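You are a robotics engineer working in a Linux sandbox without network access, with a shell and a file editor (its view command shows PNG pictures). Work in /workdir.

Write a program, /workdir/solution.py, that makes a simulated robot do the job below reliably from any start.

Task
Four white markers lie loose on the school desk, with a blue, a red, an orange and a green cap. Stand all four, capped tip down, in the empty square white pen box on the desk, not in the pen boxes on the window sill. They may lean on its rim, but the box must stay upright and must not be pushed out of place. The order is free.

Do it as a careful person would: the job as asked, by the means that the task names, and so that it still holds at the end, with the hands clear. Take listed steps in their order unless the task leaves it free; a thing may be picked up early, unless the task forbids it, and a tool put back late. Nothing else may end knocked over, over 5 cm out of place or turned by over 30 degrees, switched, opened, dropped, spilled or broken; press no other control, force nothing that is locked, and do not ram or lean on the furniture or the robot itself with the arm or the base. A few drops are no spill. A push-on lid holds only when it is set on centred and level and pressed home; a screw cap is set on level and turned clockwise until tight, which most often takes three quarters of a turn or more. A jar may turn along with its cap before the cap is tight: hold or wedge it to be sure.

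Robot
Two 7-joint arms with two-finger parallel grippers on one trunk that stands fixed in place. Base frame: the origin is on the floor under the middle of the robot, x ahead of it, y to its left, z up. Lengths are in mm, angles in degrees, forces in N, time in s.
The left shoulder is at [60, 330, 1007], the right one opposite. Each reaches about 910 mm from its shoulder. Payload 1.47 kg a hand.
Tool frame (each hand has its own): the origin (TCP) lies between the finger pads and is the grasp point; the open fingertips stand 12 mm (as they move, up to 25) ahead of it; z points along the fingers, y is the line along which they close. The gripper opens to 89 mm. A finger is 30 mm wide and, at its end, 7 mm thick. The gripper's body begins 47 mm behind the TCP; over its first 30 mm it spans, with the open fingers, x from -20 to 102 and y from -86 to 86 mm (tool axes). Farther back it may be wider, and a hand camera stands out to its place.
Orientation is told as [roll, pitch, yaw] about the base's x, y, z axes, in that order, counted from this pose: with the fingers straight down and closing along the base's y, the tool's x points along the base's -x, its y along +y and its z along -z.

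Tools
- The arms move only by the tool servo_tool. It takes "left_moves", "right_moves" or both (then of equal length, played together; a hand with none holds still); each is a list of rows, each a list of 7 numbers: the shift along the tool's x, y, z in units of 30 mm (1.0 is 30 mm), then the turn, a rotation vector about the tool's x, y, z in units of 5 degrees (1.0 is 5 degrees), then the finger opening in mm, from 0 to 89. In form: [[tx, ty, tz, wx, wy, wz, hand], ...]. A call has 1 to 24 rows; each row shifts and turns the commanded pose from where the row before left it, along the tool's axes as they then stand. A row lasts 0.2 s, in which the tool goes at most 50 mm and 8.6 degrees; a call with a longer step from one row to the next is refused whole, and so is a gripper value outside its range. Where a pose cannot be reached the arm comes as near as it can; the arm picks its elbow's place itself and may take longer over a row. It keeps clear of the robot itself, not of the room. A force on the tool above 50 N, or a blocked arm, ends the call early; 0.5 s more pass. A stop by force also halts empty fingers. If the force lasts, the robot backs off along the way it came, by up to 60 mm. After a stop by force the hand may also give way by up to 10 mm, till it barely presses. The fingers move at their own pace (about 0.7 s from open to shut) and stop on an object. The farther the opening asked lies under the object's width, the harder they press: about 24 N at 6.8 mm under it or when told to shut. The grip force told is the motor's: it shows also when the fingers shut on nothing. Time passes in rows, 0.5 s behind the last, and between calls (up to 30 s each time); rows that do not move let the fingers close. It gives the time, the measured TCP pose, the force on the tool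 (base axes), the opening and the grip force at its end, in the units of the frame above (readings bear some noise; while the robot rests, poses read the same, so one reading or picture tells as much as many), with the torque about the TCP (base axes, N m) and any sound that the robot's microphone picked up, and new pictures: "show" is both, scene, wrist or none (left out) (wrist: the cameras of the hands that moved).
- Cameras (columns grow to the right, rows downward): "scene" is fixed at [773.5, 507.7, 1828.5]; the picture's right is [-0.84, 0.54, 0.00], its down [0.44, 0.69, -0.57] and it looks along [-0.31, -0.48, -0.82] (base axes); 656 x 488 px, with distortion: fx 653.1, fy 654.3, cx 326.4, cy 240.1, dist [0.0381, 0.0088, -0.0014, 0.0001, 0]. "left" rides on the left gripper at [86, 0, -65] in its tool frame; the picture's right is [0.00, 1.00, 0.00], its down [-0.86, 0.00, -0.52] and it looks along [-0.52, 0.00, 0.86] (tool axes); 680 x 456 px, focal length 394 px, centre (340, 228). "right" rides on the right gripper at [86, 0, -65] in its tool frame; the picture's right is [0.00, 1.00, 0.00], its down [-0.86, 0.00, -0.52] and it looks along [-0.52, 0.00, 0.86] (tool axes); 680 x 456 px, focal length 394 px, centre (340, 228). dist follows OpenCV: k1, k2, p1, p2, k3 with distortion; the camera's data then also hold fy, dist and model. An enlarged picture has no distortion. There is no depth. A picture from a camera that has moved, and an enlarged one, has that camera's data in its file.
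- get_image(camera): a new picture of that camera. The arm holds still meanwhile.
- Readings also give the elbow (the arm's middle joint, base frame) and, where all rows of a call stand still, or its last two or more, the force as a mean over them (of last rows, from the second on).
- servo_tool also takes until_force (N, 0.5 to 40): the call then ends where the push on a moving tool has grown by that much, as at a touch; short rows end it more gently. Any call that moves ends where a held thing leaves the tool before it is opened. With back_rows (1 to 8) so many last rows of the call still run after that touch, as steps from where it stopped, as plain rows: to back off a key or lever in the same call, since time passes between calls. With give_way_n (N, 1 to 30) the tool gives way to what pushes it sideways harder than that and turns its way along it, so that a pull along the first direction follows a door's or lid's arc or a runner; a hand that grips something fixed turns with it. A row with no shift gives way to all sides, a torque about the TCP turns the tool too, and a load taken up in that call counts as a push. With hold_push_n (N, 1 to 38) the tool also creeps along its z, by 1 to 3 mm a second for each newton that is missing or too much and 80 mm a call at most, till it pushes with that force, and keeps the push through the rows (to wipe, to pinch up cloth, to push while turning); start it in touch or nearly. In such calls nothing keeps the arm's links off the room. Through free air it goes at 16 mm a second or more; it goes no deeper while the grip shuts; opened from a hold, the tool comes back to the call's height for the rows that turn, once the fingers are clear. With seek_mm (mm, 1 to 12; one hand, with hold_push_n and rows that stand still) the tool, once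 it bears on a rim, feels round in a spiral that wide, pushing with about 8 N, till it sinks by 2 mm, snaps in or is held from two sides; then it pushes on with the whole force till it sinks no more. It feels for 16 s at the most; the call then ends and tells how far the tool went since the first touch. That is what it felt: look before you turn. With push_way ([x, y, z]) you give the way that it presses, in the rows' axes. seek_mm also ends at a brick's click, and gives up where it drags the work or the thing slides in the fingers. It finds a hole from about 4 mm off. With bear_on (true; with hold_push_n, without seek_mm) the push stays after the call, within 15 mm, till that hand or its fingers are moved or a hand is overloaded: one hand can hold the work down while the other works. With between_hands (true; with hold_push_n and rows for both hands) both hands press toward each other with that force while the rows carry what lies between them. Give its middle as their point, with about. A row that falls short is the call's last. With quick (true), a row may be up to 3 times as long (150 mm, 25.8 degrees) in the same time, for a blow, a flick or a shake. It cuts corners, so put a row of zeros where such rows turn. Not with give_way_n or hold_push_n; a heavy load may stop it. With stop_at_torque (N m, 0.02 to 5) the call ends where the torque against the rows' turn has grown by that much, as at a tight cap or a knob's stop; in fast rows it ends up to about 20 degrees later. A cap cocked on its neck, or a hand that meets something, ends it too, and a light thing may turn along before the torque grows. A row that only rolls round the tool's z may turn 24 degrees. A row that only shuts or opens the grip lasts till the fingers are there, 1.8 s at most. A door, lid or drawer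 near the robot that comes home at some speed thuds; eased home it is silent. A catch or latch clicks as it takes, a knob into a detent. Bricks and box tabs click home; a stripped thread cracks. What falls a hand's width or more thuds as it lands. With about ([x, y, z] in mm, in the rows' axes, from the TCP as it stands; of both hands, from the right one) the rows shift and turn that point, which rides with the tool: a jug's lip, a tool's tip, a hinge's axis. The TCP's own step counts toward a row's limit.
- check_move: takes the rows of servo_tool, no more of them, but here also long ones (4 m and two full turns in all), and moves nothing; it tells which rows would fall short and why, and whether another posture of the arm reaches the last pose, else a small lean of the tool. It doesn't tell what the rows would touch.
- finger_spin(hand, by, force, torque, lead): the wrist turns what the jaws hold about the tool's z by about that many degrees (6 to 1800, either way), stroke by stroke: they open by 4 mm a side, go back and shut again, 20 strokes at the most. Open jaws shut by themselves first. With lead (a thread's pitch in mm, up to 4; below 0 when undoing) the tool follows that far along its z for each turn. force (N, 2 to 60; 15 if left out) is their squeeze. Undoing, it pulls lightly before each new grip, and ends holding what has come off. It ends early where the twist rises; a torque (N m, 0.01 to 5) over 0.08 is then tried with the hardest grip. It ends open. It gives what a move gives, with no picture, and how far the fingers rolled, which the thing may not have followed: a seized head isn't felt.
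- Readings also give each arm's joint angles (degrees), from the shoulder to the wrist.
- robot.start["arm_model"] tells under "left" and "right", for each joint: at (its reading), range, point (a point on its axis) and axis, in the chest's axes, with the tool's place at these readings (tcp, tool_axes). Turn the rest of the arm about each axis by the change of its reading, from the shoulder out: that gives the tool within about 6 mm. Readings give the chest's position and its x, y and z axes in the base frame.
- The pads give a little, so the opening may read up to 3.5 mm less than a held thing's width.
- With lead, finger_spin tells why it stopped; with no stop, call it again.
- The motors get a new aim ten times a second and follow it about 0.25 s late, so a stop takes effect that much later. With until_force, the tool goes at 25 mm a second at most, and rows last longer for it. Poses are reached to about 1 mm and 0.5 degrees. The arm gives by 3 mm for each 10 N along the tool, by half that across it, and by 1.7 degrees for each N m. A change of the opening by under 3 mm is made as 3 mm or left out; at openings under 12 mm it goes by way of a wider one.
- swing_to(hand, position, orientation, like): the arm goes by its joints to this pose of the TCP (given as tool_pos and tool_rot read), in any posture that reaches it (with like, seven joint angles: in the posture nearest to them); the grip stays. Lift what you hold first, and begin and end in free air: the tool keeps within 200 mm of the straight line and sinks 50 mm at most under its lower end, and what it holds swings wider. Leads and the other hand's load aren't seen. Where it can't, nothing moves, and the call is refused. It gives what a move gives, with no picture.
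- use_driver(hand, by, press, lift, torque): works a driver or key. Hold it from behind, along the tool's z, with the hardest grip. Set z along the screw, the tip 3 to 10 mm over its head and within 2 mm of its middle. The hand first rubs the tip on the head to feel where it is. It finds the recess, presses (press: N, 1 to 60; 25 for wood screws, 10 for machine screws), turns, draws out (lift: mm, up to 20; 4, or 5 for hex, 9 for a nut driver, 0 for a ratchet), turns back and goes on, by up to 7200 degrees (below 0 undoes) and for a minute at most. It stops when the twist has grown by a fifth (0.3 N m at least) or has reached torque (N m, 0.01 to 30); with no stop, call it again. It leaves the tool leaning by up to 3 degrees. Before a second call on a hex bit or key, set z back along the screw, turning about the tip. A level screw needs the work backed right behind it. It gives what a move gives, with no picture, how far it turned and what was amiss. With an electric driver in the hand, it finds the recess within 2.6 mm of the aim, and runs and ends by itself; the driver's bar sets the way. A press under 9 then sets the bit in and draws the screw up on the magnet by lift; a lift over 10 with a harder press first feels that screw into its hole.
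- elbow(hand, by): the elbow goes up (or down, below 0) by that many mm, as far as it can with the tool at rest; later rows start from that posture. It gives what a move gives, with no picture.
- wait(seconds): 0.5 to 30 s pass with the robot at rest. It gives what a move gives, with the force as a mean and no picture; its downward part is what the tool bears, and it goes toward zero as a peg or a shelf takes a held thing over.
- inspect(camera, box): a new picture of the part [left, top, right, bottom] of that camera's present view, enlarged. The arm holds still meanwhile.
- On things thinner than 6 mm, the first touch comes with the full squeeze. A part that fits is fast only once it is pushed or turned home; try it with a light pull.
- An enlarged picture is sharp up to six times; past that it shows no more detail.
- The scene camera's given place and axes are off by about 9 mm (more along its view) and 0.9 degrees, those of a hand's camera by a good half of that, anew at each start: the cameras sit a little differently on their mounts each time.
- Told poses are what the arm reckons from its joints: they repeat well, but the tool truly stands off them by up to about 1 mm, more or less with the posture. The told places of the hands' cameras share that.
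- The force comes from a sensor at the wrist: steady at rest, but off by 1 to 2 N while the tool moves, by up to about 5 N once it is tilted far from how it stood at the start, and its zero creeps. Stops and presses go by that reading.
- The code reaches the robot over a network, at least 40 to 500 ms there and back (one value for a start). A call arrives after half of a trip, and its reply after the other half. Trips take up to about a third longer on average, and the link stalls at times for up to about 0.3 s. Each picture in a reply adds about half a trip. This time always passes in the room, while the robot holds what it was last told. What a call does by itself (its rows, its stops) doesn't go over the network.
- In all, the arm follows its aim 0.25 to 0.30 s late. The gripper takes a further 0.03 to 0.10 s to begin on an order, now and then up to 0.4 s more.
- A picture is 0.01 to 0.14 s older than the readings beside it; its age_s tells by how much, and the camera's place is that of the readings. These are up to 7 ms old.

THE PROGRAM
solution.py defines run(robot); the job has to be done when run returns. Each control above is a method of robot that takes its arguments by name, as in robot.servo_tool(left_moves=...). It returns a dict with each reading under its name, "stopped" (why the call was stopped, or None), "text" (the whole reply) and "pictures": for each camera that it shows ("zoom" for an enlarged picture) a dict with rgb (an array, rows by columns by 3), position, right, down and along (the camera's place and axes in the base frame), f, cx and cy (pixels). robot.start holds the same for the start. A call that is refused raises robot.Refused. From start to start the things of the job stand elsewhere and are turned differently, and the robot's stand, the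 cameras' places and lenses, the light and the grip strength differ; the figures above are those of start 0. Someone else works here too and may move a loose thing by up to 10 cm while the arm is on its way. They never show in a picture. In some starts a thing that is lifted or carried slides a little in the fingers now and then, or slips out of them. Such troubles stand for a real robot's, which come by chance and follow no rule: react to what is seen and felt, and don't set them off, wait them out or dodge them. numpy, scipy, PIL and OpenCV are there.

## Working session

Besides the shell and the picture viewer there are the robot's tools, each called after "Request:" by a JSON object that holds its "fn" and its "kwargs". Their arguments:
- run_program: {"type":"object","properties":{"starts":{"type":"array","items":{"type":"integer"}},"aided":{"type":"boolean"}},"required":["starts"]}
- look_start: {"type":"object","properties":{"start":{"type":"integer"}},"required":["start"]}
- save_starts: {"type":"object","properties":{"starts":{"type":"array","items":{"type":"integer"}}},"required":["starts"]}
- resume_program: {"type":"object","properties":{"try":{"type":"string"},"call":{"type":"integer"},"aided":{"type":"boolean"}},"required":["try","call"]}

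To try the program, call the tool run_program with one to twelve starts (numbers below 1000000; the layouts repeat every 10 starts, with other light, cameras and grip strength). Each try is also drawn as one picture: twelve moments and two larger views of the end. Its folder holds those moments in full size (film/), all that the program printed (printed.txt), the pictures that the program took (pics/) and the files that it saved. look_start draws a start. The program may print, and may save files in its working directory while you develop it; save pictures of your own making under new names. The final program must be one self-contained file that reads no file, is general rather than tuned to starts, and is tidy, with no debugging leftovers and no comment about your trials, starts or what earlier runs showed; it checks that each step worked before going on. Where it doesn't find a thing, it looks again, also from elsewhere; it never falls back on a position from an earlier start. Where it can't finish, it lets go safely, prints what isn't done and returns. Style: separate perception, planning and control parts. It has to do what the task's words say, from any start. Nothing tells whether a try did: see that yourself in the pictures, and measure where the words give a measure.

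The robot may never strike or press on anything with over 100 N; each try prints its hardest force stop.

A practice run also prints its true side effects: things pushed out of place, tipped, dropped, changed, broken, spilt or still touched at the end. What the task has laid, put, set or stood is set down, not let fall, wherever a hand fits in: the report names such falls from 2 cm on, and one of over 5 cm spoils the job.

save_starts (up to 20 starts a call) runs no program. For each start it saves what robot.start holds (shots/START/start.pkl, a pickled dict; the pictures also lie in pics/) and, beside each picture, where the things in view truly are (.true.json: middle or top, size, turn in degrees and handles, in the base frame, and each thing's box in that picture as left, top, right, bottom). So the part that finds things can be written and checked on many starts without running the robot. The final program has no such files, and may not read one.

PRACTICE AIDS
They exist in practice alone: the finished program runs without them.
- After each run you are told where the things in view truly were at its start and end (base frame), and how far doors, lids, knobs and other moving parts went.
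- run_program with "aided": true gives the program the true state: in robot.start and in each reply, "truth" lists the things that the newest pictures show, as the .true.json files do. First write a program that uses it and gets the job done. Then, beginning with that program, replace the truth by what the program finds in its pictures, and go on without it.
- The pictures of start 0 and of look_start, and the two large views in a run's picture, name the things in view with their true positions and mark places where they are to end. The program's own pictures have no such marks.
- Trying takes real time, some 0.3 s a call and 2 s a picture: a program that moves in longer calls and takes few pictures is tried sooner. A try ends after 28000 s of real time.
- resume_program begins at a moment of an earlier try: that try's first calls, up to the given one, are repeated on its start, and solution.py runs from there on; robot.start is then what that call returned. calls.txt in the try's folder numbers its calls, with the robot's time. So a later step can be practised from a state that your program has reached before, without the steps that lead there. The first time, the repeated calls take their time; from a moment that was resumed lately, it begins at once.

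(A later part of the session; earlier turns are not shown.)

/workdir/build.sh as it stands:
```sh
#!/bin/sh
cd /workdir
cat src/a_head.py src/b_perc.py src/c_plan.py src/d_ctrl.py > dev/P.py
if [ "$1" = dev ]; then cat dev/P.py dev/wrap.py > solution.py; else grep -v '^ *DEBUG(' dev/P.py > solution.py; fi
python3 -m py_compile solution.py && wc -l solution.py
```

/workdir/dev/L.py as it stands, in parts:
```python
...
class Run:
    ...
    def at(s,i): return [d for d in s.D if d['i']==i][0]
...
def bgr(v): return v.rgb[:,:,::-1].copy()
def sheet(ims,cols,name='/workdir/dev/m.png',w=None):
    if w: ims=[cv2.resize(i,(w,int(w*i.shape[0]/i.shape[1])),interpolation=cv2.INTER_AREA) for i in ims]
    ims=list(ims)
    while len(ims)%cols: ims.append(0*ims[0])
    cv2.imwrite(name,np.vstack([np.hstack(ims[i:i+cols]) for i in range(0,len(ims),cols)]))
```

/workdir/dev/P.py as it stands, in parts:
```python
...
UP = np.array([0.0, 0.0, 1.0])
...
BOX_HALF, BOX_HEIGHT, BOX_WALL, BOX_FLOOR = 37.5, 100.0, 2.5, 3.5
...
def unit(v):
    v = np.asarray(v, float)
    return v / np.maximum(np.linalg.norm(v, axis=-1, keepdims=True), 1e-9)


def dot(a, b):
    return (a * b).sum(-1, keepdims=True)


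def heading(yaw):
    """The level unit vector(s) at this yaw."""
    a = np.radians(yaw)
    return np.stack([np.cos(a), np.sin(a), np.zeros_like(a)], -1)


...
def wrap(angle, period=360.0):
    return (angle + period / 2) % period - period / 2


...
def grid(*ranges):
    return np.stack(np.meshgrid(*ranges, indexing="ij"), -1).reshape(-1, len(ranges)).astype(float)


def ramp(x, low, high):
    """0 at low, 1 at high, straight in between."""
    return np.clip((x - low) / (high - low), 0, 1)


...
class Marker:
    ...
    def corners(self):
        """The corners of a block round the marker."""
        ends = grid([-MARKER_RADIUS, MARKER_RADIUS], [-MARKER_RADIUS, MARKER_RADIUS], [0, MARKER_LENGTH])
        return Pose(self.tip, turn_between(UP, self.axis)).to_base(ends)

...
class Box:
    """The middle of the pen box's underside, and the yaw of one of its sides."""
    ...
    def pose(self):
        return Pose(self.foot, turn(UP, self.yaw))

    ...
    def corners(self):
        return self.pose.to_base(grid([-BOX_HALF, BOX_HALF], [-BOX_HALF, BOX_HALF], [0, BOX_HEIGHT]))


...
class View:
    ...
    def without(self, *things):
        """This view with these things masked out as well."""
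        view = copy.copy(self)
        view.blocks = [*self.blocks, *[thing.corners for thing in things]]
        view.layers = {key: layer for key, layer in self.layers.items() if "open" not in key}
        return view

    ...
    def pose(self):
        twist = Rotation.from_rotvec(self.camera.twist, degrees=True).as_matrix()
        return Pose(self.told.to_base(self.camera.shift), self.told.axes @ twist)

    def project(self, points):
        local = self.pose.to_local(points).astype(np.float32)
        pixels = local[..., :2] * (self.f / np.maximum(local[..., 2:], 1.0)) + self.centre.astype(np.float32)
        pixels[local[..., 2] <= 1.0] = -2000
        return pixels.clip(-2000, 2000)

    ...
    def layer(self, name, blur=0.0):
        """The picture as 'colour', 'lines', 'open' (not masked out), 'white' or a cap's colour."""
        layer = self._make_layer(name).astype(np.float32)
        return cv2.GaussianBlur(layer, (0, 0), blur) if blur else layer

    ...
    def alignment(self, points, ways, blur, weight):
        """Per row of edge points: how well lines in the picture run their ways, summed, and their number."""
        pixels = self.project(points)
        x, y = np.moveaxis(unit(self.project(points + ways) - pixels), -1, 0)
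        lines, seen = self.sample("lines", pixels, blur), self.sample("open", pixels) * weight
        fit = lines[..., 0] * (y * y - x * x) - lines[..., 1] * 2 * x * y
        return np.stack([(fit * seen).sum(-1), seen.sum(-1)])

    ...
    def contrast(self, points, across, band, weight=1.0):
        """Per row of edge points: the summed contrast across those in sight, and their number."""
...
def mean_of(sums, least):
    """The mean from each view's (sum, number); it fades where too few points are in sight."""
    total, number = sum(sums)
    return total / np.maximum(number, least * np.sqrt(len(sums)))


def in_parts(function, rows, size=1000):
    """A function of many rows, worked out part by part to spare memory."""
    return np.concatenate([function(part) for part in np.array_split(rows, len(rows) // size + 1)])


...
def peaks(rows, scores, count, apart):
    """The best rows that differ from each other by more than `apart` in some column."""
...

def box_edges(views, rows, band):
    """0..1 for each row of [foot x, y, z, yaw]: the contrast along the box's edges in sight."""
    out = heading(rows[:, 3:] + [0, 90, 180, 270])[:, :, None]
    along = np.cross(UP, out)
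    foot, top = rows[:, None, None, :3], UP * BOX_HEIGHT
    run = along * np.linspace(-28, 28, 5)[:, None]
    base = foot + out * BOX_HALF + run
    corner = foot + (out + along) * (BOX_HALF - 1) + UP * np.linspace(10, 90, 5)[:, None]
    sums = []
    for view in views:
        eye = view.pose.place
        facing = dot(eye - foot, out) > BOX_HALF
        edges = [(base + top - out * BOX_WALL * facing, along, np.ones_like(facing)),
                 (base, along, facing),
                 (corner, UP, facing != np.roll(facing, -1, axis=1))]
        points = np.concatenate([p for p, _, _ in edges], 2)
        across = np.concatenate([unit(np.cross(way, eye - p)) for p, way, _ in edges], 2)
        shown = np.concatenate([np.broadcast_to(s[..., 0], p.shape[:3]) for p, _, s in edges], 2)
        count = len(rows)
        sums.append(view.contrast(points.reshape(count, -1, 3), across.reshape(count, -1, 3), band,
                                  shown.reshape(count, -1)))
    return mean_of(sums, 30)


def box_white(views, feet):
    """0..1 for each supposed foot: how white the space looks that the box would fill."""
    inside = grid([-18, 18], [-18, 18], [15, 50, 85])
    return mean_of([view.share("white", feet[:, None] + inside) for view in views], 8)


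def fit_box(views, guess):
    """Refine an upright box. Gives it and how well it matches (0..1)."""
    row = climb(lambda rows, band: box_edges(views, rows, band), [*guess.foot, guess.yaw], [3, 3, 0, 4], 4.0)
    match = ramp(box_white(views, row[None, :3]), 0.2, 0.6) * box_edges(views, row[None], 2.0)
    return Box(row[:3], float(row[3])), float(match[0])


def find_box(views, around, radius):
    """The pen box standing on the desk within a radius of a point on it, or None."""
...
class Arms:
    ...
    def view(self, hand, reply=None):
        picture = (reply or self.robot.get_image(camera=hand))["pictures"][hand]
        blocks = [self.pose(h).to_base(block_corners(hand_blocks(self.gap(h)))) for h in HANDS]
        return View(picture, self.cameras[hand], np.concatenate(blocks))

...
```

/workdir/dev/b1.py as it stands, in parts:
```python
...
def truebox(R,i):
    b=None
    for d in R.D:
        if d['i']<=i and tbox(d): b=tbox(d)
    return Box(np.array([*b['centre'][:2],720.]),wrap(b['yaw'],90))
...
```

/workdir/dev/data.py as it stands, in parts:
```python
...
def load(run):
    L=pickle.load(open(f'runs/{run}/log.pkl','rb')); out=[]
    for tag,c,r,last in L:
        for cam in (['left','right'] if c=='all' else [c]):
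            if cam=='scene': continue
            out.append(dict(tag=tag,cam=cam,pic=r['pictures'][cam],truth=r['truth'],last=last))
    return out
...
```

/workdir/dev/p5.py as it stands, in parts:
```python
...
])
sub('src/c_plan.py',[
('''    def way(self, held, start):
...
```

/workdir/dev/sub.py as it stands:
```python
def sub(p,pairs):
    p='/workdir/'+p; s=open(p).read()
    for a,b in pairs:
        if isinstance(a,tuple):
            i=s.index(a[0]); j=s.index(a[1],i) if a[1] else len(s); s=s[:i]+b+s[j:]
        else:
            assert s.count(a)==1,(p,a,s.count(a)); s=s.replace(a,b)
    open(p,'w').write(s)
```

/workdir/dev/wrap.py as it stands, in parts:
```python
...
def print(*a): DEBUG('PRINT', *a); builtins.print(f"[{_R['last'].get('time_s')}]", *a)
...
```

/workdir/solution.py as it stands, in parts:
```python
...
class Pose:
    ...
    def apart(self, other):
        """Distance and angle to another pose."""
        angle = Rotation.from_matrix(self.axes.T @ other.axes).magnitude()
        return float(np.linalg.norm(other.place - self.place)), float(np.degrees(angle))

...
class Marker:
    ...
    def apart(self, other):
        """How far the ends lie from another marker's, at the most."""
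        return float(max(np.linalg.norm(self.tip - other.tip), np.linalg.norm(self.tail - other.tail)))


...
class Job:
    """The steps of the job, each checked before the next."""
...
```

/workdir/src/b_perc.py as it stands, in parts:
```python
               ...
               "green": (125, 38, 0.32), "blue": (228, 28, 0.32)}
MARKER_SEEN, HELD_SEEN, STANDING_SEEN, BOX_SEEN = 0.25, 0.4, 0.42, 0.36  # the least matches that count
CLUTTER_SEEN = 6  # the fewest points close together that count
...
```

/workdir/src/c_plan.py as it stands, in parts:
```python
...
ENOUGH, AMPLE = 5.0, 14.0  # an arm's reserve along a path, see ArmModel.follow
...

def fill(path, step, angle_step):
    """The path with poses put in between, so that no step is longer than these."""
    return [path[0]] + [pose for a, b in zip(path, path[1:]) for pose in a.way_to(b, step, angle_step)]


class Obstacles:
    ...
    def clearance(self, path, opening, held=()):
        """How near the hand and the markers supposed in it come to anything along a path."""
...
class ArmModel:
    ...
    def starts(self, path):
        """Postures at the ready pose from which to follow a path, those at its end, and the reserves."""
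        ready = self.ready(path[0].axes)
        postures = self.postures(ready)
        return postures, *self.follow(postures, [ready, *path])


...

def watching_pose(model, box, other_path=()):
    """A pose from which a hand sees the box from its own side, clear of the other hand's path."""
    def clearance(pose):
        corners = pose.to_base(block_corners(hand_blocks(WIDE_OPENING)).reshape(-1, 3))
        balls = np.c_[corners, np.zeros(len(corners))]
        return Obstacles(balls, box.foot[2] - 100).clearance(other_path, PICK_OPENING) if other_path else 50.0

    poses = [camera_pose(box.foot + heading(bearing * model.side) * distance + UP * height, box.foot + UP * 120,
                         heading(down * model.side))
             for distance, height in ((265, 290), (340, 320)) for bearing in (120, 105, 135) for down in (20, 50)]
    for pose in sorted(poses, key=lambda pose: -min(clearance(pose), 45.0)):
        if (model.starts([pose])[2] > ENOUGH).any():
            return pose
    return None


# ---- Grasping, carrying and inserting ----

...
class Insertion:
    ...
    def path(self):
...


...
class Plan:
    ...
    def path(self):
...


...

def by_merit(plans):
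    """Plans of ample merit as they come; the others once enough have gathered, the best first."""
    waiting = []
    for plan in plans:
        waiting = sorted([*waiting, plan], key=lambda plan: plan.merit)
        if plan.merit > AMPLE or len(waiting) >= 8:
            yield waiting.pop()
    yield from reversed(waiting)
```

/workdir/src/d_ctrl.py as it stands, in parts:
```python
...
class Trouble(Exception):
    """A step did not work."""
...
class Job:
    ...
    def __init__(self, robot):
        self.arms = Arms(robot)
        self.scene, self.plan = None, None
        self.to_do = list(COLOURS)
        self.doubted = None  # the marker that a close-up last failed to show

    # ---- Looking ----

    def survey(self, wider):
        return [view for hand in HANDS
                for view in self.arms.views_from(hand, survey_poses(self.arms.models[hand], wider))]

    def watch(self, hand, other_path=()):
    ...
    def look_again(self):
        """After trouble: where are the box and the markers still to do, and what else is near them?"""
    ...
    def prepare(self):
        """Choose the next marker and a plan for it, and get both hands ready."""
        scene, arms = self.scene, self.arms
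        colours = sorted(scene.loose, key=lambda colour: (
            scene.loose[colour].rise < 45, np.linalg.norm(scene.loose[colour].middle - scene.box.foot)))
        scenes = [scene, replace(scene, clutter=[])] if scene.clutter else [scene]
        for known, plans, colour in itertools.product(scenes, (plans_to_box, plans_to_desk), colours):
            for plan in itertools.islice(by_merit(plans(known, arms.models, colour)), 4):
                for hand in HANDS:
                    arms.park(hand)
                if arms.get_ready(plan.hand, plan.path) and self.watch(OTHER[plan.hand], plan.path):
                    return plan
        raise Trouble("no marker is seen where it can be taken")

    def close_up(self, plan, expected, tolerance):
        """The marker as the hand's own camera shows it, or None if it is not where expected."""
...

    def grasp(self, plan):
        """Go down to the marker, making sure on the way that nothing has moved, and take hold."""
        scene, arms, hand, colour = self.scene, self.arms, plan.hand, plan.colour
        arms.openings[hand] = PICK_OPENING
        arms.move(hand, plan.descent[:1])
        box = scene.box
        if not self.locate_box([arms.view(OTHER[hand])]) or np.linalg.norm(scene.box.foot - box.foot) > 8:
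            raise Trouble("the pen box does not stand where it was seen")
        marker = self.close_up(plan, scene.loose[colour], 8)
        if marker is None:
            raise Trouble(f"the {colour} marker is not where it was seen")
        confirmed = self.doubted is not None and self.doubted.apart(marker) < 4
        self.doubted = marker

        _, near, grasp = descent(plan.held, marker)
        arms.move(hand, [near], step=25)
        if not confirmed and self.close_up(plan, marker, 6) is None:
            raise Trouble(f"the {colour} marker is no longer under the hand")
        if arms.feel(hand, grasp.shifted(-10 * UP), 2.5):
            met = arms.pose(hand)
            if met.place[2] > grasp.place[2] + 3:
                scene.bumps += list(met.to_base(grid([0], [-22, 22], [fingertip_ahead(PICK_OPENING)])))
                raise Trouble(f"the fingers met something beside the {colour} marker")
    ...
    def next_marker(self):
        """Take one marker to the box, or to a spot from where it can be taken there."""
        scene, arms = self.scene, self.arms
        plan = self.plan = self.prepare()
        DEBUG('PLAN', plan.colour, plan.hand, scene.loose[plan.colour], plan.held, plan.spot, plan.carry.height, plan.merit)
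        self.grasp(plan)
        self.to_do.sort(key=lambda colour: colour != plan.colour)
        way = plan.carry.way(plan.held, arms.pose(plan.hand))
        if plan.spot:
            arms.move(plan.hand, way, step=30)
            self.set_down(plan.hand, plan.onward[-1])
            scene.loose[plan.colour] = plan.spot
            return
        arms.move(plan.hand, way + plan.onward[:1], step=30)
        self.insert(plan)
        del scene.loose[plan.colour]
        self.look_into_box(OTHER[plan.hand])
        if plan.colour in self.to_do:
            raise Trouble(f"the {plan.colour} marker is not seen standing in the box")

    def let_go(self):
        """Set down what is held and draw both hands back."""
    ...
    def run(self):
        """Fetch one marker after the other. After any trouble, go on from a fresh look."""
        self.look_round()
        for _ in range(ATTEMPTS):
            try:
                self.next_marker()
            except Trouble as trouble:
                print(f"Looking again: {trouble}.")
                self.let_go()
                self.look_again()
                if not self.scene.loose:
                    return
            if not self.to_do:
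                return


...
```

```bash
cd /workdir; ./build.sh; cd dev; cat > g1.py <<'E'
from L import *
from b1 import truebox
R=Run('014_start100'); t=truebox(R,0); print(R.scene.box,R.scene.desk,t,[(c.shift.round(1),c.twist.round(2),c.white) for c in R.cams.values()])
ims=[]
for d in R.D:
    v=d['v']; b=find_box([v],R.scene.box.foot,130); lb,m=fit_box([v],R.scene.box)
    print(d['i'],d['cam'],d['st'],b and (b.foot.round(1),round(b.yaw,1)),'local',lb.foot.round(1),round(m,2),'white',box_white([v],lb.foot[None]).round(2),'edges',box_edges([v],np.array([[*lb.foot,lb.yaw]]),2.0).round(2))
    if 'grasp' in d['st'] or d['st'].startswith('look_round/view'):
        im=bgr(v); 
        for bb,col in((lb,(0,255,0)),(b,(0,0,255))):
            if bb: cv2.polylines(im,[v.project(bb.corners[[1,3,7,5]]).astype(np.int32)],True,col,1)
        ims+= [im, cv2.cvtColor((v.layer('white')*255).astype(np.uint8),cv2.COLOR_GRAY2BGR)]
sheet(ims,2)
E
python3 g1.py
```

```text
1543 solution.py
Box(foot=array([626.12365438,  -7.476324  , 719.87958494]), yaw=1.5) 719.8795849433394 Box(foot=array([628.,  -8., 720.]), yaw=1.0) [(array([-0.1,  0.3,  1.5]), array([ 0.25, -0.35,  0.19]), array([0.96907794, 0.9755988 , 1.0553232 ], dtype=float32)), (array([ 3. , -3.9, -1.8]), array([-0.26,  0.24, -0.07]), array([0.9364861, 0.9842148, 1.0792991], dtype=float32))]
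0 left  (array([627.1,  -7.9, 719.9]), 91.3) local [627.1  -7.9 719.9] 0.54 white [1.] edges [0.54]
0 right  (array([626.4,  -7.6, 719.9]), 92.0) local [626.2  -7.7 719.9] 0.5 white [1.] edges [0.5]
4 left look_round/survey/views_from/view (array([626.6,  -7.6, 719.9]), 91.0) local [626.6  -7.6 719.9] 0.61 white [0.75] edges [0.61]
6 left look_round/survey/views_from/view (array([626.4,  -7.7, 719.9]), 1.5) local [626.5  -7.9 719.9] 0.67 white [0.65] edges [0.67]
11 right look_round/survey/views_from/view (array([626.7,  -6.9, 719.9]), 91.0) local [626.9  -6.7 719.9] 0.57 white [0.81] edges [0.57]
13 right look_round/survey/views_from/view (array([625.6,  -8. , 719.9]), 1.0) local [625.7  -8.2 719.9] 0.67 white [0.76] edges [0.67]
18 right look_round/view None local [625.4  -5.2 719.9] 0.51 white [1.] edges [0.51]
22 left look_round/view (array([626.5,  -7.2, 719.9]), 91.2) local [626.5  -7.2 719.9] 0.59 white [1.] edges [0.59]
31 right next_marker/grasp/view None local [626.1  -5.6 719.9] 0.51 white [1.] edges [0.51]
36 left look_again/survey/views_from/view (array([626.6,  -8. , 719.9]), 91.2) local [626.5  -7.9 719.9] 0.6 white [0.75] edges [0.6]
38 left look_again/survey/views_from/view (array([626.5,  -7.6, 719.9]), 91.5) local [626.5  -7.5 719.9] 0.68 white [0.66] edges [0.68]
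42 right look_again/survey/views_from/view (array([626.4,  -7.6, 719.9]), 90.8) local [626.5  -7.7 719.9] 0.57 white [0.87] edges [0.57]
44 right look_again/survey/views_from/view (array([626.1,  -7.9, 719.9]), 91.2) local [626.1  -7.9 719.9] 0.68 white [0.81] edges [0.68]
48 left look_again/survey/views_from/view (array([627.2,  -8. , 719.9]), 0.7) local [627.2  -7.9 719.9] 0.58 white [1.] edges [0.58]
50 left look_again/survey/views_from/view (array([627.4,  -9.9, 719.9]), 0.7) local [627.2  -9.7 719.9] 0.66 white [0.79] edges [0.66]
54 right look_again/survey/views_from/view (array([626.5,  -7.5, 719.9]), 1.0) local [626.5  -7.5 719.9] 0.52 white [0.89] edges [0.52]
56 right look_again/survey/views_from/view (array([627.1,  -8. , 719.9]), 1.0) local [627.1  -7.9 719.9] 0.6 white [0.8] edges [0.6]
```

View /workdir/dev/m.png

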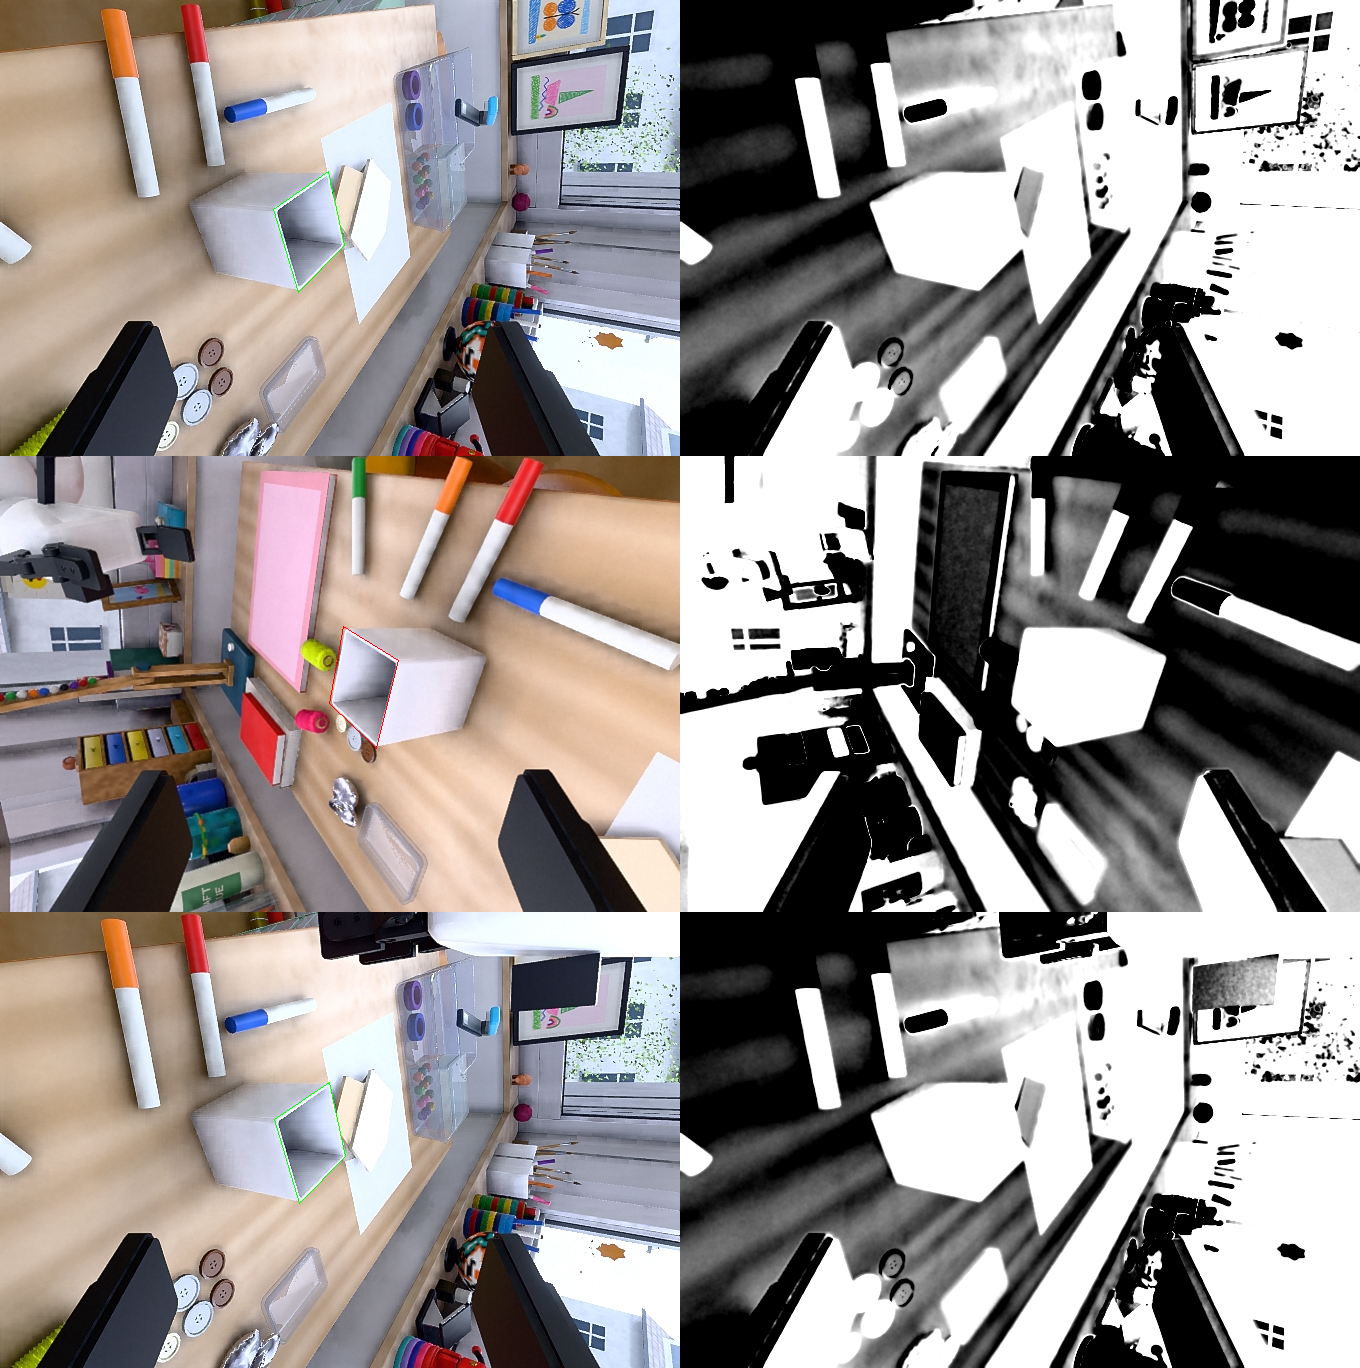

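```bash
cd /workdir/dev; cat > g2.py <<'E'
from L import *
R=Run('014_start100'); V=[R.at(31)['v']]; around=R.scene.box.foot
offsets = grid(*[np.arange(-130, 131, 8)] * 2, [0]); feet = around + offsets[np.linalg.norm(offsets, axis=1) <= 130]
feet = feet[box_white(V, feet) > 0.5]
rows = np.concatenate([np.c_[feet, np.full(len(feet), yaw)] for yaw in range(0, 90, 10)])
for band in (6,4):
    s=in_parts(lambda r: box_edges(V,r,band),rows)
    print(band,len(rows))
    for r in peaks(rows,s,12,15):
        b,m=fit_box(V,Box(r[:3],r[3])); print('  ',(r[:2]-around[:2]).round(),r[3],box_edges(V,r[None],band).round(2),'->',(b.foot-around)[:2].round(),round(b.yaw),round(m,2))
print([box_edges(V,np.array([[*around,1.]]),b).round(2) for b in (6,4,3,2,1)])
E
python3 g2.py
```

```text
6 5220
   [-114.  -42.] 20.0 [0.49] -> [-117.  -33.] 14 0.32
   [-122.  -10.] 10.0 [0.49] -> [-118.  -20.] 12 0.16
   [-106.  -42.] 40.0 [0.47] -> [-113.  -36.] 32 0.33
   [-122.  -42.] 50.0 [0.47] -> [-121.  -32.] 42 0.23
   [-114.  -34.] 80.0 [0.47] -> [-119.  -36.] 87 0.33
   [-114.  -18.] 50.0 [0.46] -> [-113.  -23.] 46 0.23
   [-98. -42.] 80.0 [0.46] -> [-100.  -40.] 80 0.31
   [-114.  -18.] 30.0 [0.44] -> [-121.  -27.] 21 0.07
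   [6. 6.] 0.0 [0.44] -> [0. 2.] 1 0.51
   [-2. -2.] 20.0 [0.44] -> [1. 3.] 8 0.42
   [-106.  -34.] 60.0 [0.44] -> [-110.  -34.] 54 0.3
   [-82. -42.] 60.0 [0.44] -> [-80. -32.] 63 0.27
4 5220
   [-114.  -34.] 30.0 [0.46] -> [-121.  -26.] 21 0.07
   [-114.  -34.] 80.0 [0.45] -> [-119.  -36.] 87 0.33
   [-2. -2.] 10.0 [0.45] -> [-0.  2.] 1 0.51
   [-122.  -10.] 10.0 [0.45] -> [-118.  -20.] 12 0.16
   [-114.  -34.] 60.0 [0.43] -> [-111.  -34.] 54 0.3
   [6. 6.] 80.0 [0.42] -> [0. 2.] 91 0.51
   [-82. -42.] 60.0 [0.42] -> [-80. -32.] 63 0.27
   [-10.   6.] 70.0 [0.42] -> [-10.   5.] 68 0.35
   [-122.   38.] 80.0 [0.42] -> [-120.   38.] 82 0.35
   [-114.  -18.] 50.0 [0.41] -> [-113.  -23.] 46 0.23
   [-74. -18.] 80.0 [0.41] -> [-75. -13.] 84 0.37
   [-122.  -42.] 10.0 [0.41] -> [-123.  -32.] 14 0.03
[array([0.43]), array([0.45]), array([0.44]), array([0.47]), array([0.44])]
```

```bash
cd /workdir/dev; cat > g3.py <<'E'
from L import *
from b1 import truebox
import glob
C=[]
for p in sorted(glob.glob('../runs/01[0124]_*/log.pkl')):
    run=p.split('/')[2]
    R=Run(run); seen=set(); n=0
    for d in R.D:
        st=d['st']; kind='side' if st.endswith('grasp/view') else 'aim' if 'aim' in st and d['last'][d['cam']+'_finger_gap']>60 else None
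        if kind=='aim': n+=1
        if kind and (kind,d['cam'],n>2) not in seen:
            seen.add((kind,d['cam'],n>2)); t=truebox(R,d['i']); t.foot[2]=R.scene.desk; d['v'].layers={}
            C.append((run,d['i'],kind,[d['v']],t))
    V=[d['v'] for d in R.D if d['i']==0 or d['st'].startswith('look_round')][:6]
    for v in V: v.layers={}
    t=truebox(R,0); t.foot[2]=R.scene.desk; C.append((run,0,'first',V,t))
pickle.dump(C,open('side.pkl','wb')); print(len(C))
E
OMP_NUM_THREADS=1 python3 g3.py
```

```text
221
```

```bash
cd /workdir/dev; cat > g4.py <<'E'
from L import *
C=pickle.load(open('side.pkl','rb'))
def outline_(view,rows):
    out = heading(rows[:, 3:] + [0, 90, 180, 270])[:, :, None]
    along = np.cross(UP, out)
    foot, top = rows[:, None, None, :3], UP * BOX_HEIGHT
    base = foot + out * BOX_HALF + along * np.linspace(-28, 28, 5)[:, None]
    corner = foot + (out + along) * (BOX_HALF - 1) + UP * np.linspace(10, 90, 5)[:, None]
    facing = dot(view.pose.place - foot, out) > BOX_HALF
    edges = [(base + top - out * BOX_WALL * facing, along, True),(base, along, facing),(corner, UP, facing != np.roll(facing, -1, axis=1))]
    p,w,s=(np.concatenate(col,2).reshape(len(rows),-1,3) for col in zip(*[np.broadcast_arrays(*e) for e in edges]))
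    return p,w,s[...,0]
def lines(V,rows,blur):
    sums=[]
    for v in V:
        p,w,s=outline_(v,rows); sums.append(v.alignment(p,w,blur,s))
    return mean_of(sums,30)
if __name__=='__main__':
  k=int(sys.argv[1]); out=[]
  for run,i,kind,V,t in C[k::2]:
    around=t.foot+np.r_[np.random.uniform(-4,4,2),0]; rad=130 if kind!='first' else 300
    offsets = grid(*[np.arange(-rad, rad+1, 8)] * 2, [0]); feet = around + offsets[np.linalg.norm(offsets, axis=1) <= rad]
    feet = feet[box_white(V, feet) > 0.5]
    rows = np.concatenate([np.c_[feet, np.full(len(feet), yaw)] for yaw in range(0, 90, 10)])
    near=(np.linalg.norm(rows[:,:3]-t.foot,axis=1)<10)&(np.abs(wrap(rows[:,3]-t.yaw,90))<11)
    far=np.linalg.norm(rows[:,:3]-t.foot,axis=1)>25
    e=in_parts(lambda r: box_edges(V,r,6.),rows); l2=in_parts(lambda r: lines(V,r,2.),rows); l4=in_parts(lambda r: lines(V,r,4.),rows)
    S=[e,l2,l4,e*l4.clip(0)]
    co=[s[near].max()/s[far].max() if near.any() else 0 for s in S]
    def m(b): 
        r=np.array([[*b.foot,b.yaw]]); w=ramp(box_white(V,r[:,:3]),.2,.6); return [float((w*box_edges(V,r,2.))[0]),float((w*lines(V,r,1.))[0]),float((w*lines(V,r,2.))[0])]
    tb=fit_box(V,t)[0]
    cands=peaks(rows[far],e[far],3,15)+peaks(rows[far],l4[far],3,15)
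    fm=np.max([m(b) for b in [fit_box(V,Box(r[:3],r[3]))[0] for r in cands] if np.linalg.norm(b.foot-t.foot)>12] or [[0,0,0]],0)
    out.append((run,i,kind,co,m(tb),fm,np.linalg.norm(tb.foot-t.foot)))
    for v in V: v.layers={}
  pickle.dump(out,open(f'g4_{k}.pkl','wb'))
E
export OMP_NUM_THREADS=1 OPENBLAS_NUM_THREADS=1; (python3 g4.py 0 & python3 g4.py 1; wait); cat > g5.py <<'E'
import pickle,numpy as np
O=pickle.load(open('g4_0.pkl','rb'))+pickle.load(open('g4_1.pkl','rb'))
for kinds in (('side','aim'),('first',)):
    o=[x for x in O if x[2] in kinds]; print(kinds,len(o))
    co=np.array([x[3] for x in o]); T=np.array([x[4] for x in o]); F=np.array([x[5] for x in o])
    print('coarse ratio low',np.sort(co,0)[:6].T.round(2))
    print('true low',np.sort(T,0)[:8].T.round(2)); print('false high',np.sort(F,0)[-8:].T.round(2)); print('err',np.sort([x[6] for x in o])[-6:].round(1))
    print('gm',np.sort(np.sqrt(T[:,0]*T[:,2]))[:6].round(2),np.sort(np.sqrt(F[:,0]*F[:,2].clip(0)))[-6:].round(2))
E
python3 g5.py
```

```text
('side', 'aim') 189
coarse ratio low [[0.85 0.93 0.93 0.93 0.95 0.97]
 [1.15 1.28 1.34 1.35 1.38 1.42]
 [1.23 1.27 1.35 1.36 1.37 1.37]
 [1.41 1.71 1.73 1.76 1.77 1.77]]
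true low [[0.5  0.5  0.51 0.51 0.52 0.52 0.52 0.53]
 [0.45 0.49 0.51 0.51 0.54 0.55 0.55 0.56]
 [0.37 0.38 0.39 0.4  0.4  0.41 0.41 0.41]]
false high [[0.5  0.5  0.5  0.5  0.5  0.5  0.51 0.55]
 [0.38 0.38 0.38 0.38 0.39 0.39 0.4  0.41]
 [0.32 0.32 0.32 0.32 0.33 0.33 0.34 0.35]]
err [3.6 3.7 3.8 4.2 4.9 5.3]
gm [0.46 0.46 0.46 0.46 0.48 0.48] [0.38 0.39 0.39 0.39 0.4  0.42]
('first',) 32
coarse ratio low [[1.16 1.18 1.18 1.18 1.19 1.2 ]
 [1.64 1.84 1.88 1.92 1.92 1.99]
 [1.7  1.83 1.83 1.86 1.86 1.87]
 [2.06 2.34 2.5  2.58 2.61 2.66]]
true low [[0.51 0.54 0.54 0.55 0.55 0.55 0.59 0.6 ]
 [0.6  0.62 0.63 0.63 0.64 0.64 0.64 0.66]
 [0.46 0.48 0.48 0.48 0.48 0.49 0.49 0.49]]
false high [[0.37 0.37 0.38 0.4  0.4  0.4  0.4  0.43]
 [0.32 0.32 0.32 0.33 0.34 0.34 0.36 0.39]
 [0.27 0.28 0.28 0.28 0.29 0.3  0.3  0.34]]
err [2.2 2.2 2.3 2.7 2.7 3.6]
gm [0.5  0.51 0.51 0.51 0.51 0.52] [0.32 0.32 0.34 0.35 0.36 0.37]
```

```bash
cd /workdir/dev; cat > p6.py <<'E'
from sub import sub
sub('src/b_perc.py',[
(('def box_edges(','def box_white('),'''def box_outline(view, rows):
    """For rows of [foot x, y, z, yaw]: points on the box's edges, their ways, and which are in sight."""
    out = heading(rows[:, 3:] + [0, 90, 180, 270])[:, :, None]
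    foot, along = rows[:, None, None, :3], np.cross(UP, out)
    base = foot + out * BOX_HALF + along * np.linspace(-28, 28, 5)[:, None]
    corner = foot + (out + along) * (BOX_HALF - 1) + UP * np.linspace(10, 90, 5)[:, None]
    faces = dot(view.pose.place - foot, out) > BOX_HALF
    edges = [(base + UP * BOX_HEIGHT - out * BOX_WALL * faces, along, True),
             (base, along, faces),
             (corner, UP, faces != np.roll(faces, -1, axis=1))]
    points, ways, shown = (np.concatenate(column, 2).reshape(len(rows), -1, 3)
                           for column in zip(*[np.broadcast_arrays(*edge) for edge in edges]))
    return points, ways, shown[..., 0]


def box_edges(views, rows, band):
    """0..1 for each supposed box: there is contrast across its edges, and lines run along them."""
    contrasts, lines = [], []
    for view in views:
        points, ways, shown = box_outline(view, rows)
        contrasts.append(view.contrast(points, unit(np.cross(ways, view.pose.place - points)), band, shown))
        lines.append(view.alignment(points, ways, 3.0 if band > 2 else 1.0, shown))
    return np.sqrt(mean_of(contrasts, 30) * mean_of(lines, 30).clip(0))


'''),
])
E
python3 p6.py; cd ..; cp dev/P.py dev/Pold.py; ./build.sh; cd dev; cat > g6.py <<'E'
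from L import *
import Pold
C=pickle.load(open('side.pkl','rb'))
k=int(sys.argv[1]); out=[]; np.random.seed(k); P.BOX_SEEN=0.1
for run,i,kind,V,t in C[k::2]:
    around=t.foot+np.r_[np.random.uniform(-4,4,2),0]; rad=130 if kind!='first' else 300
    b=P.find_box(V,around,rad); m=P.fit_box(V,b)[1]; o=Pold.fit_box(V,t)[0]
    W=[v.without(t) for v in V]; f=P.find_box(W,around,rad); fm=P.fit_box(W,f)[1] if f else 0
    out.append((run,i,kind,m,fm,np.linalg.norm(b.foot-t.foot),abs(wrap(b.yaw-t.yaw,90)),np.linalg.norm(o.foot-t.foot),abs(wrap(o.yaw-t.yaw,90))))
    for v in V: v.layers={}
if k==0:
  for run,i,V,b,t,T in pickle.load(open('over2.pkl','rb'))[::2]:
    t.foot[2]=b.foot[2]; g=Box(t.foot+np.r_[np.random.uniform(-2,2,2),0],t.yaw); b,m=P.fit_box(V,g); o=Pold.fit_box(V,g)[0]
    out.append((run,i,'over',m,0,np.linalg.norm(b.foot-t.foot),abs(wrap(b.yaw-t.yaw,90)),np.linalg.norm(o.foot-t.foot),abs(wrap(o.yaw-t.yaw,90))))
    for v in V: v.layers={}
pickle.dump(out,open(f'g6_{k}.pkl','wb'))
E
export OMP_NUM_THREADS=1 OPENBLAS_NUM_THREADS=1; (python3 g6.py 0 & python3 g6.py 1; wait); cat > g7.py <<'E'
import pickle,numpy as np
O=pickle.load(open('g6_0.pkl','rb'))+pickle.load(open('g6_1.pkl','rb'))
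for kinds in (('side','aim'),('first',),('over',)):
    o=np.array([x[3:] for x in O if x[2] in kinds]); print(kinds,len(o))
    print(' true',np.sort(o[:,0])[:6].round(2),'false',np.sort(o[:,1])[-6:].round(2),np.median(o[:,1]).round(2)); print(' err mean',o[:,2:].mean(0).round(2),'max',np.sort(o[:,2:],0)[-3:].T.round(1).tolist())
E
python3 g7.py
```

```text
1544 solution.py
('side', 'aim') 189
 true [0.54 0.54 0.55 0.55 0.55 0.55] false [0.32 0.32 0.32 0.34 0.34 0.35] 0.21
 err mean [1.85 0.55 1.92 0.6 ] max [[3.7, 3.8, 5.2], [1.7, 1.8, 1.8], [4.2, 4.9, 5.3], [2.0, 2.5, 7.0]]
('first',) 32
 true [0.56 0.58 0.59 0.59 0.59 0.59] false [0.27 0.28 0.29 0.3  0.31 0.31] 0.24
 err mean [1.73 0.37 1.75 0.33] max [[2.7, 2.9, 3.4], [0.8, 0.8, 0.8], [2.7, 2.7, 3.6], [0.5, 0.8, 0.8]]
('over',) 60
 true [0.06 0.08 0.1  0.14 0.15 0.15] false [0. 0. 0. 0. 0. 0.] 0.0
 err mean [1.63 0.48 1.64 0.51] max [[3.2, 3.3, 4.0], [1.0, 1.7, 2.0], [3.3, 3.3, 3.7], [1.5, 2.0, 2.0]]
```

```bash
cd /workdir/dev; cat > p7.py <<'E'
from sub import sub
sub('src/b_perc.py',[('0.25, 0.4, 0.42, 0.36','0.25, 0.4, 0.42, 0.42')])
sub('src/c_plan.py',[
(('def watching_pose(','    def clearance(pose)'),'''def watching_poses(model, box, other_path):
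    """Poses from which a hand sees the box from its own side, the clearest of the other hand's path first."""
'''),
(('    for pose in sorted(poses, key=lambda pose: -min','# ---- Grasping'),'''    poses.sort(key=lambda pose: -min(clearance(pose), 45.0))
    return (pose for pose in poses if clearance(pose) > 15 and (model.starts([pose])[2] > ENOUGH).any())


'''),
])
E
grep -n "watching_pose" *.py | grep -v "^P" | head; cat a8.py | head -30; cat b10.py
```

```text
final_v1.py:942:def watching_pose(model, box, other_path=()):
final_v1.py:1321:        pose = watching_pose(self.arms.models[hand], self.scene.box, other_path)
p7.py:4:(('def watching_pose(','    def clearance(pose)'),'''def watching_poses(model, box, other_path):
from L import *
import glob,json
P.DEBUG=print
YAW=dict(green=19.6,orange=-12.4,red=-11.1,blue=86.8)
def world(n):
    d=pickle.load(open(f'/workdir/shots/{n}/start.pkl','rb'))
    chest=Pose(np.array(d['chest position']),np.array(d['chest axes']).T)
    models={h:ArmModel(h,d['arm_model'][h],chest) for h in HANDS}
    tr=[]
    for f in glob.glob(f'/workdir/shots/{n}/pics/*.true.json'): tr+=json.load(open(f))['things']
    ms=sorted({tuple(t['centre']) for t in tr if t['name']=='marker'},key=lambda c:c[1]); b=[t for t in tr if t['name']=='white pen box'][0]
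    T=dict(zip(['green','orange','red','blue'],map(np.array,ms)))
    loose={c:Marker(T[c]-heading(YAW[c])*64.5,heading(YAW[c])) for c in T}
    return models,Scene(720.,Box(np.array([*b['centre'][:2],720.]),wrap(b['yaw'],90)),loose,list(loose.values()))
def put(S,c):
    sl=np.array(next(insertions(S,'left',grasp_of(S.loose[c],720,9,0),c)).slot); sl[2:]+=unit(sl[2:]-sl[:2])*7; sl[:2]+=unit(sl[2:]-sl[:2])*3
    del S.loose[c]; S.standing.append(Marker(*[a[0] for a in standing(sl[None])]))
def desc(p,S):
    if p is None: return 'NONE'
    g=p.descent[-1]; m=S.loose[p.colour]
    return f"{'desk' if p.spot else 'box '} {p.hand} grip {129-(p.held.to_base(g).tip-g.to_base(np.array([0,0,17.])))@-m.axis:.0f} droop {np.degrees(np.arctan2(-p.held.axis[2],-p.held.axis[0])):.0f} lift {p.carry.height-m.tip[2]:.0f} merit {p.merit:.0f} long {p.carry.long_way}"
if __name__=='__main__':
  rng=np.random.default_rng(int(sys.argv[1]))
  for k in range(int(sys.argv[2])):
    n=rng.integers(10); models,S=world(n); cs=list(rng.permutation(COLOURS)); nin=rng.integers(4)
    for c in cs[1:1+nin]: put(S,c)
    c=cs[0]; kind=rng.choice(['moved','dropped','upright'],p=[.4,.45,.15]); m0=S.loose[c]; edge=S.spots[2].tip[0]+8
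    while True:
        d=heading(rng.uniform(0,360))*rng.uniform(30,100)
        if kind=='moved': m=Marker(m0.tip+d,m0.axis)
from a8 import *
rng=np.random.default_rng(1)
for n in range(10):
    models,S=world(n); out=[]
    if len(sys.argv)>1:  # a stray marker in the box
        tip=rng.uniform(-22,22,2); d=heading(rng.uniform(0,360))[:2]; tail=tip.copy()
        if rng.random()<.7:
            while np.abs(tip+(tail-tip)*.74).max()<27: tail=tail+d
        del S.loose['red']; S.standing.append(Marker(*[a[0] for a in standing(np.r_[tip,tail][None])])); out.append(str(np.r_[tip,tail].round()))
    while S.loose:
        t0=time.time()
        colours=sorted(S.loose,key=lambda c:np.linalg.norm(S.loose[c].middle-S.box.foot))
        p=next((p for f,c in itertools.product((plans_to_box,plans_to_desk),colours) for p in by_merit(f(S,models,c))),None)
        if p is None: out.append('NONE'); break
        if p.spot: S.loose[p.colour]=p.spot; out.append(f'{p.colour} relocate {time.time()-t0:.0f}s'); continue
        m=p.held.to_base(p.onward[3]).to_local(S.box.pose); sl=np.r_[m.tip[:2],m.tail[:2]]
        out.append(f'{p.colour[0]}{p.hand[0]} {sl.round().astype(int)} m{p.merit:.0f} {time.time()-t0:.0f}s')
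        if np.abs(sl[2:]-sl[:2]).max()>3:
            d=unit(sl[2:]-sl[:2])
            while np.abs(sl[:2]+(sl[2:]-sl[:2])*.74).max()<27: sl[2:]+=d
        del S.loose[p.colour]; S.standing.append(Marker(*[a[0] for a in standing(sl[None])]))
    print(n,' | '.join(out),flush=True)
```

```bash
cd /workdir/dev; cat > p7.py <<'E'
from sub import sub
sub('src/b_perc.py',[('0.25, 0.4, 0.42, 0.36','0.25, 0.4, 0.42, 0.42')])
sub('src/c_plan.py',[
('''def fill(path, step''','''def rotated(items, by):
    first = by % max(len(items), 1)
    return items[first:] + items[:first]


def fill(path, step'''),
('''def watching_pose(model, box, other_path=()):
    """A pose from which a hand sees the box from its own side, clear of the other hand's path."""''',
'''def watching_pose(model, box, other_path, variant):
    """One of the poses from which a hand sees the box from its own side, clear of the other hand's path."""'''),
('sorted(poses, key=lambda pose: -min','sorted(rotated(poses, 2 * variant), key=lambda pose: -min'),
('''def by_merit(plans)''','''def picking_order(scene, variant):
    """The loose markers' colours: those that stand upright and those near the box first."""
    def rank(colour):
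        return scene.loose[colour].rise < 45, np.linalg.norm(scene.loose[colour].middle - scene.box.foot)

    return rotated(sorted(scene.loose, key=rank), variant)


def by_merit(plans)'''),
])
sub('src/d_ctrl.py',[
('''        self.doubted = None  # the marker that a close-up last failed to show
''','''        self.doubted = None  # the marker that a close-up last failed to show
        self.setbacks = 0    # since a marker last went into the box

    @property
    def variant(self):
        """What has failed twice is tried with another marker and watched from elsewhere."""
        return self.setbacks // 2
'''),
('self.scene.box, other_path)','self.scene.box, other_path, self.variant)'),
(('        colours = sorted(scene.loose, key','        scenes = [scene'),'''        colours = picking_order(scene, self.variant)
'''),
(('        marker = self.close_up(plan, scene.loose[colour], 8)','        _, near, grasp = descent'),'''        seen = scene.loose[colour]
        confirmed = self.doubted is not None and self.doubted.apart(seen) < 4
        self.doubted = seen
        marker = self.close_up(plan, seen, 8) or (seen if confirmed else None)
        if marker is None:
            raise Trouble(f"the {colour} marker is not where it was seen")

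'''),
('''            raise Trouble(f"the {plan.colour} marker is not seen standing in the box")
''','''            raise Trouble(f"the {plan.colour} marker is not seen standing in the box")
        self.setbacks = 0
'''),
('''                self.let_go()
                self.look_again()
''','''                self.setbacks += 1
                self.let_go()
                self.look_again()
'''),
])
E
python3 p7.py; cd ..; ./build.sh dev; grep -n "doubted" solution.py
```

```text
1600 solution.py
1325:        self.doubted = None  # the marker that a close-up last failed to show
1434:        confirmed = self.doubted is not None and self.doubted.apart(seen) < 4
1435:        self.doubted = seen
1460:        self.doubted = None
```

```bash
cd /workdir; cat >> solution.py <<'E'
_run2 = run
def run(robot):
    K = 1 + int(robot.start['pictures']['left']['rgb'].sum()) % 5
    builtins.print('variant', K)
    Job.variant = property(lambda s: s.setbacks // 2 + K)
    _run2(robot)
E
```

```text
(no output)
```

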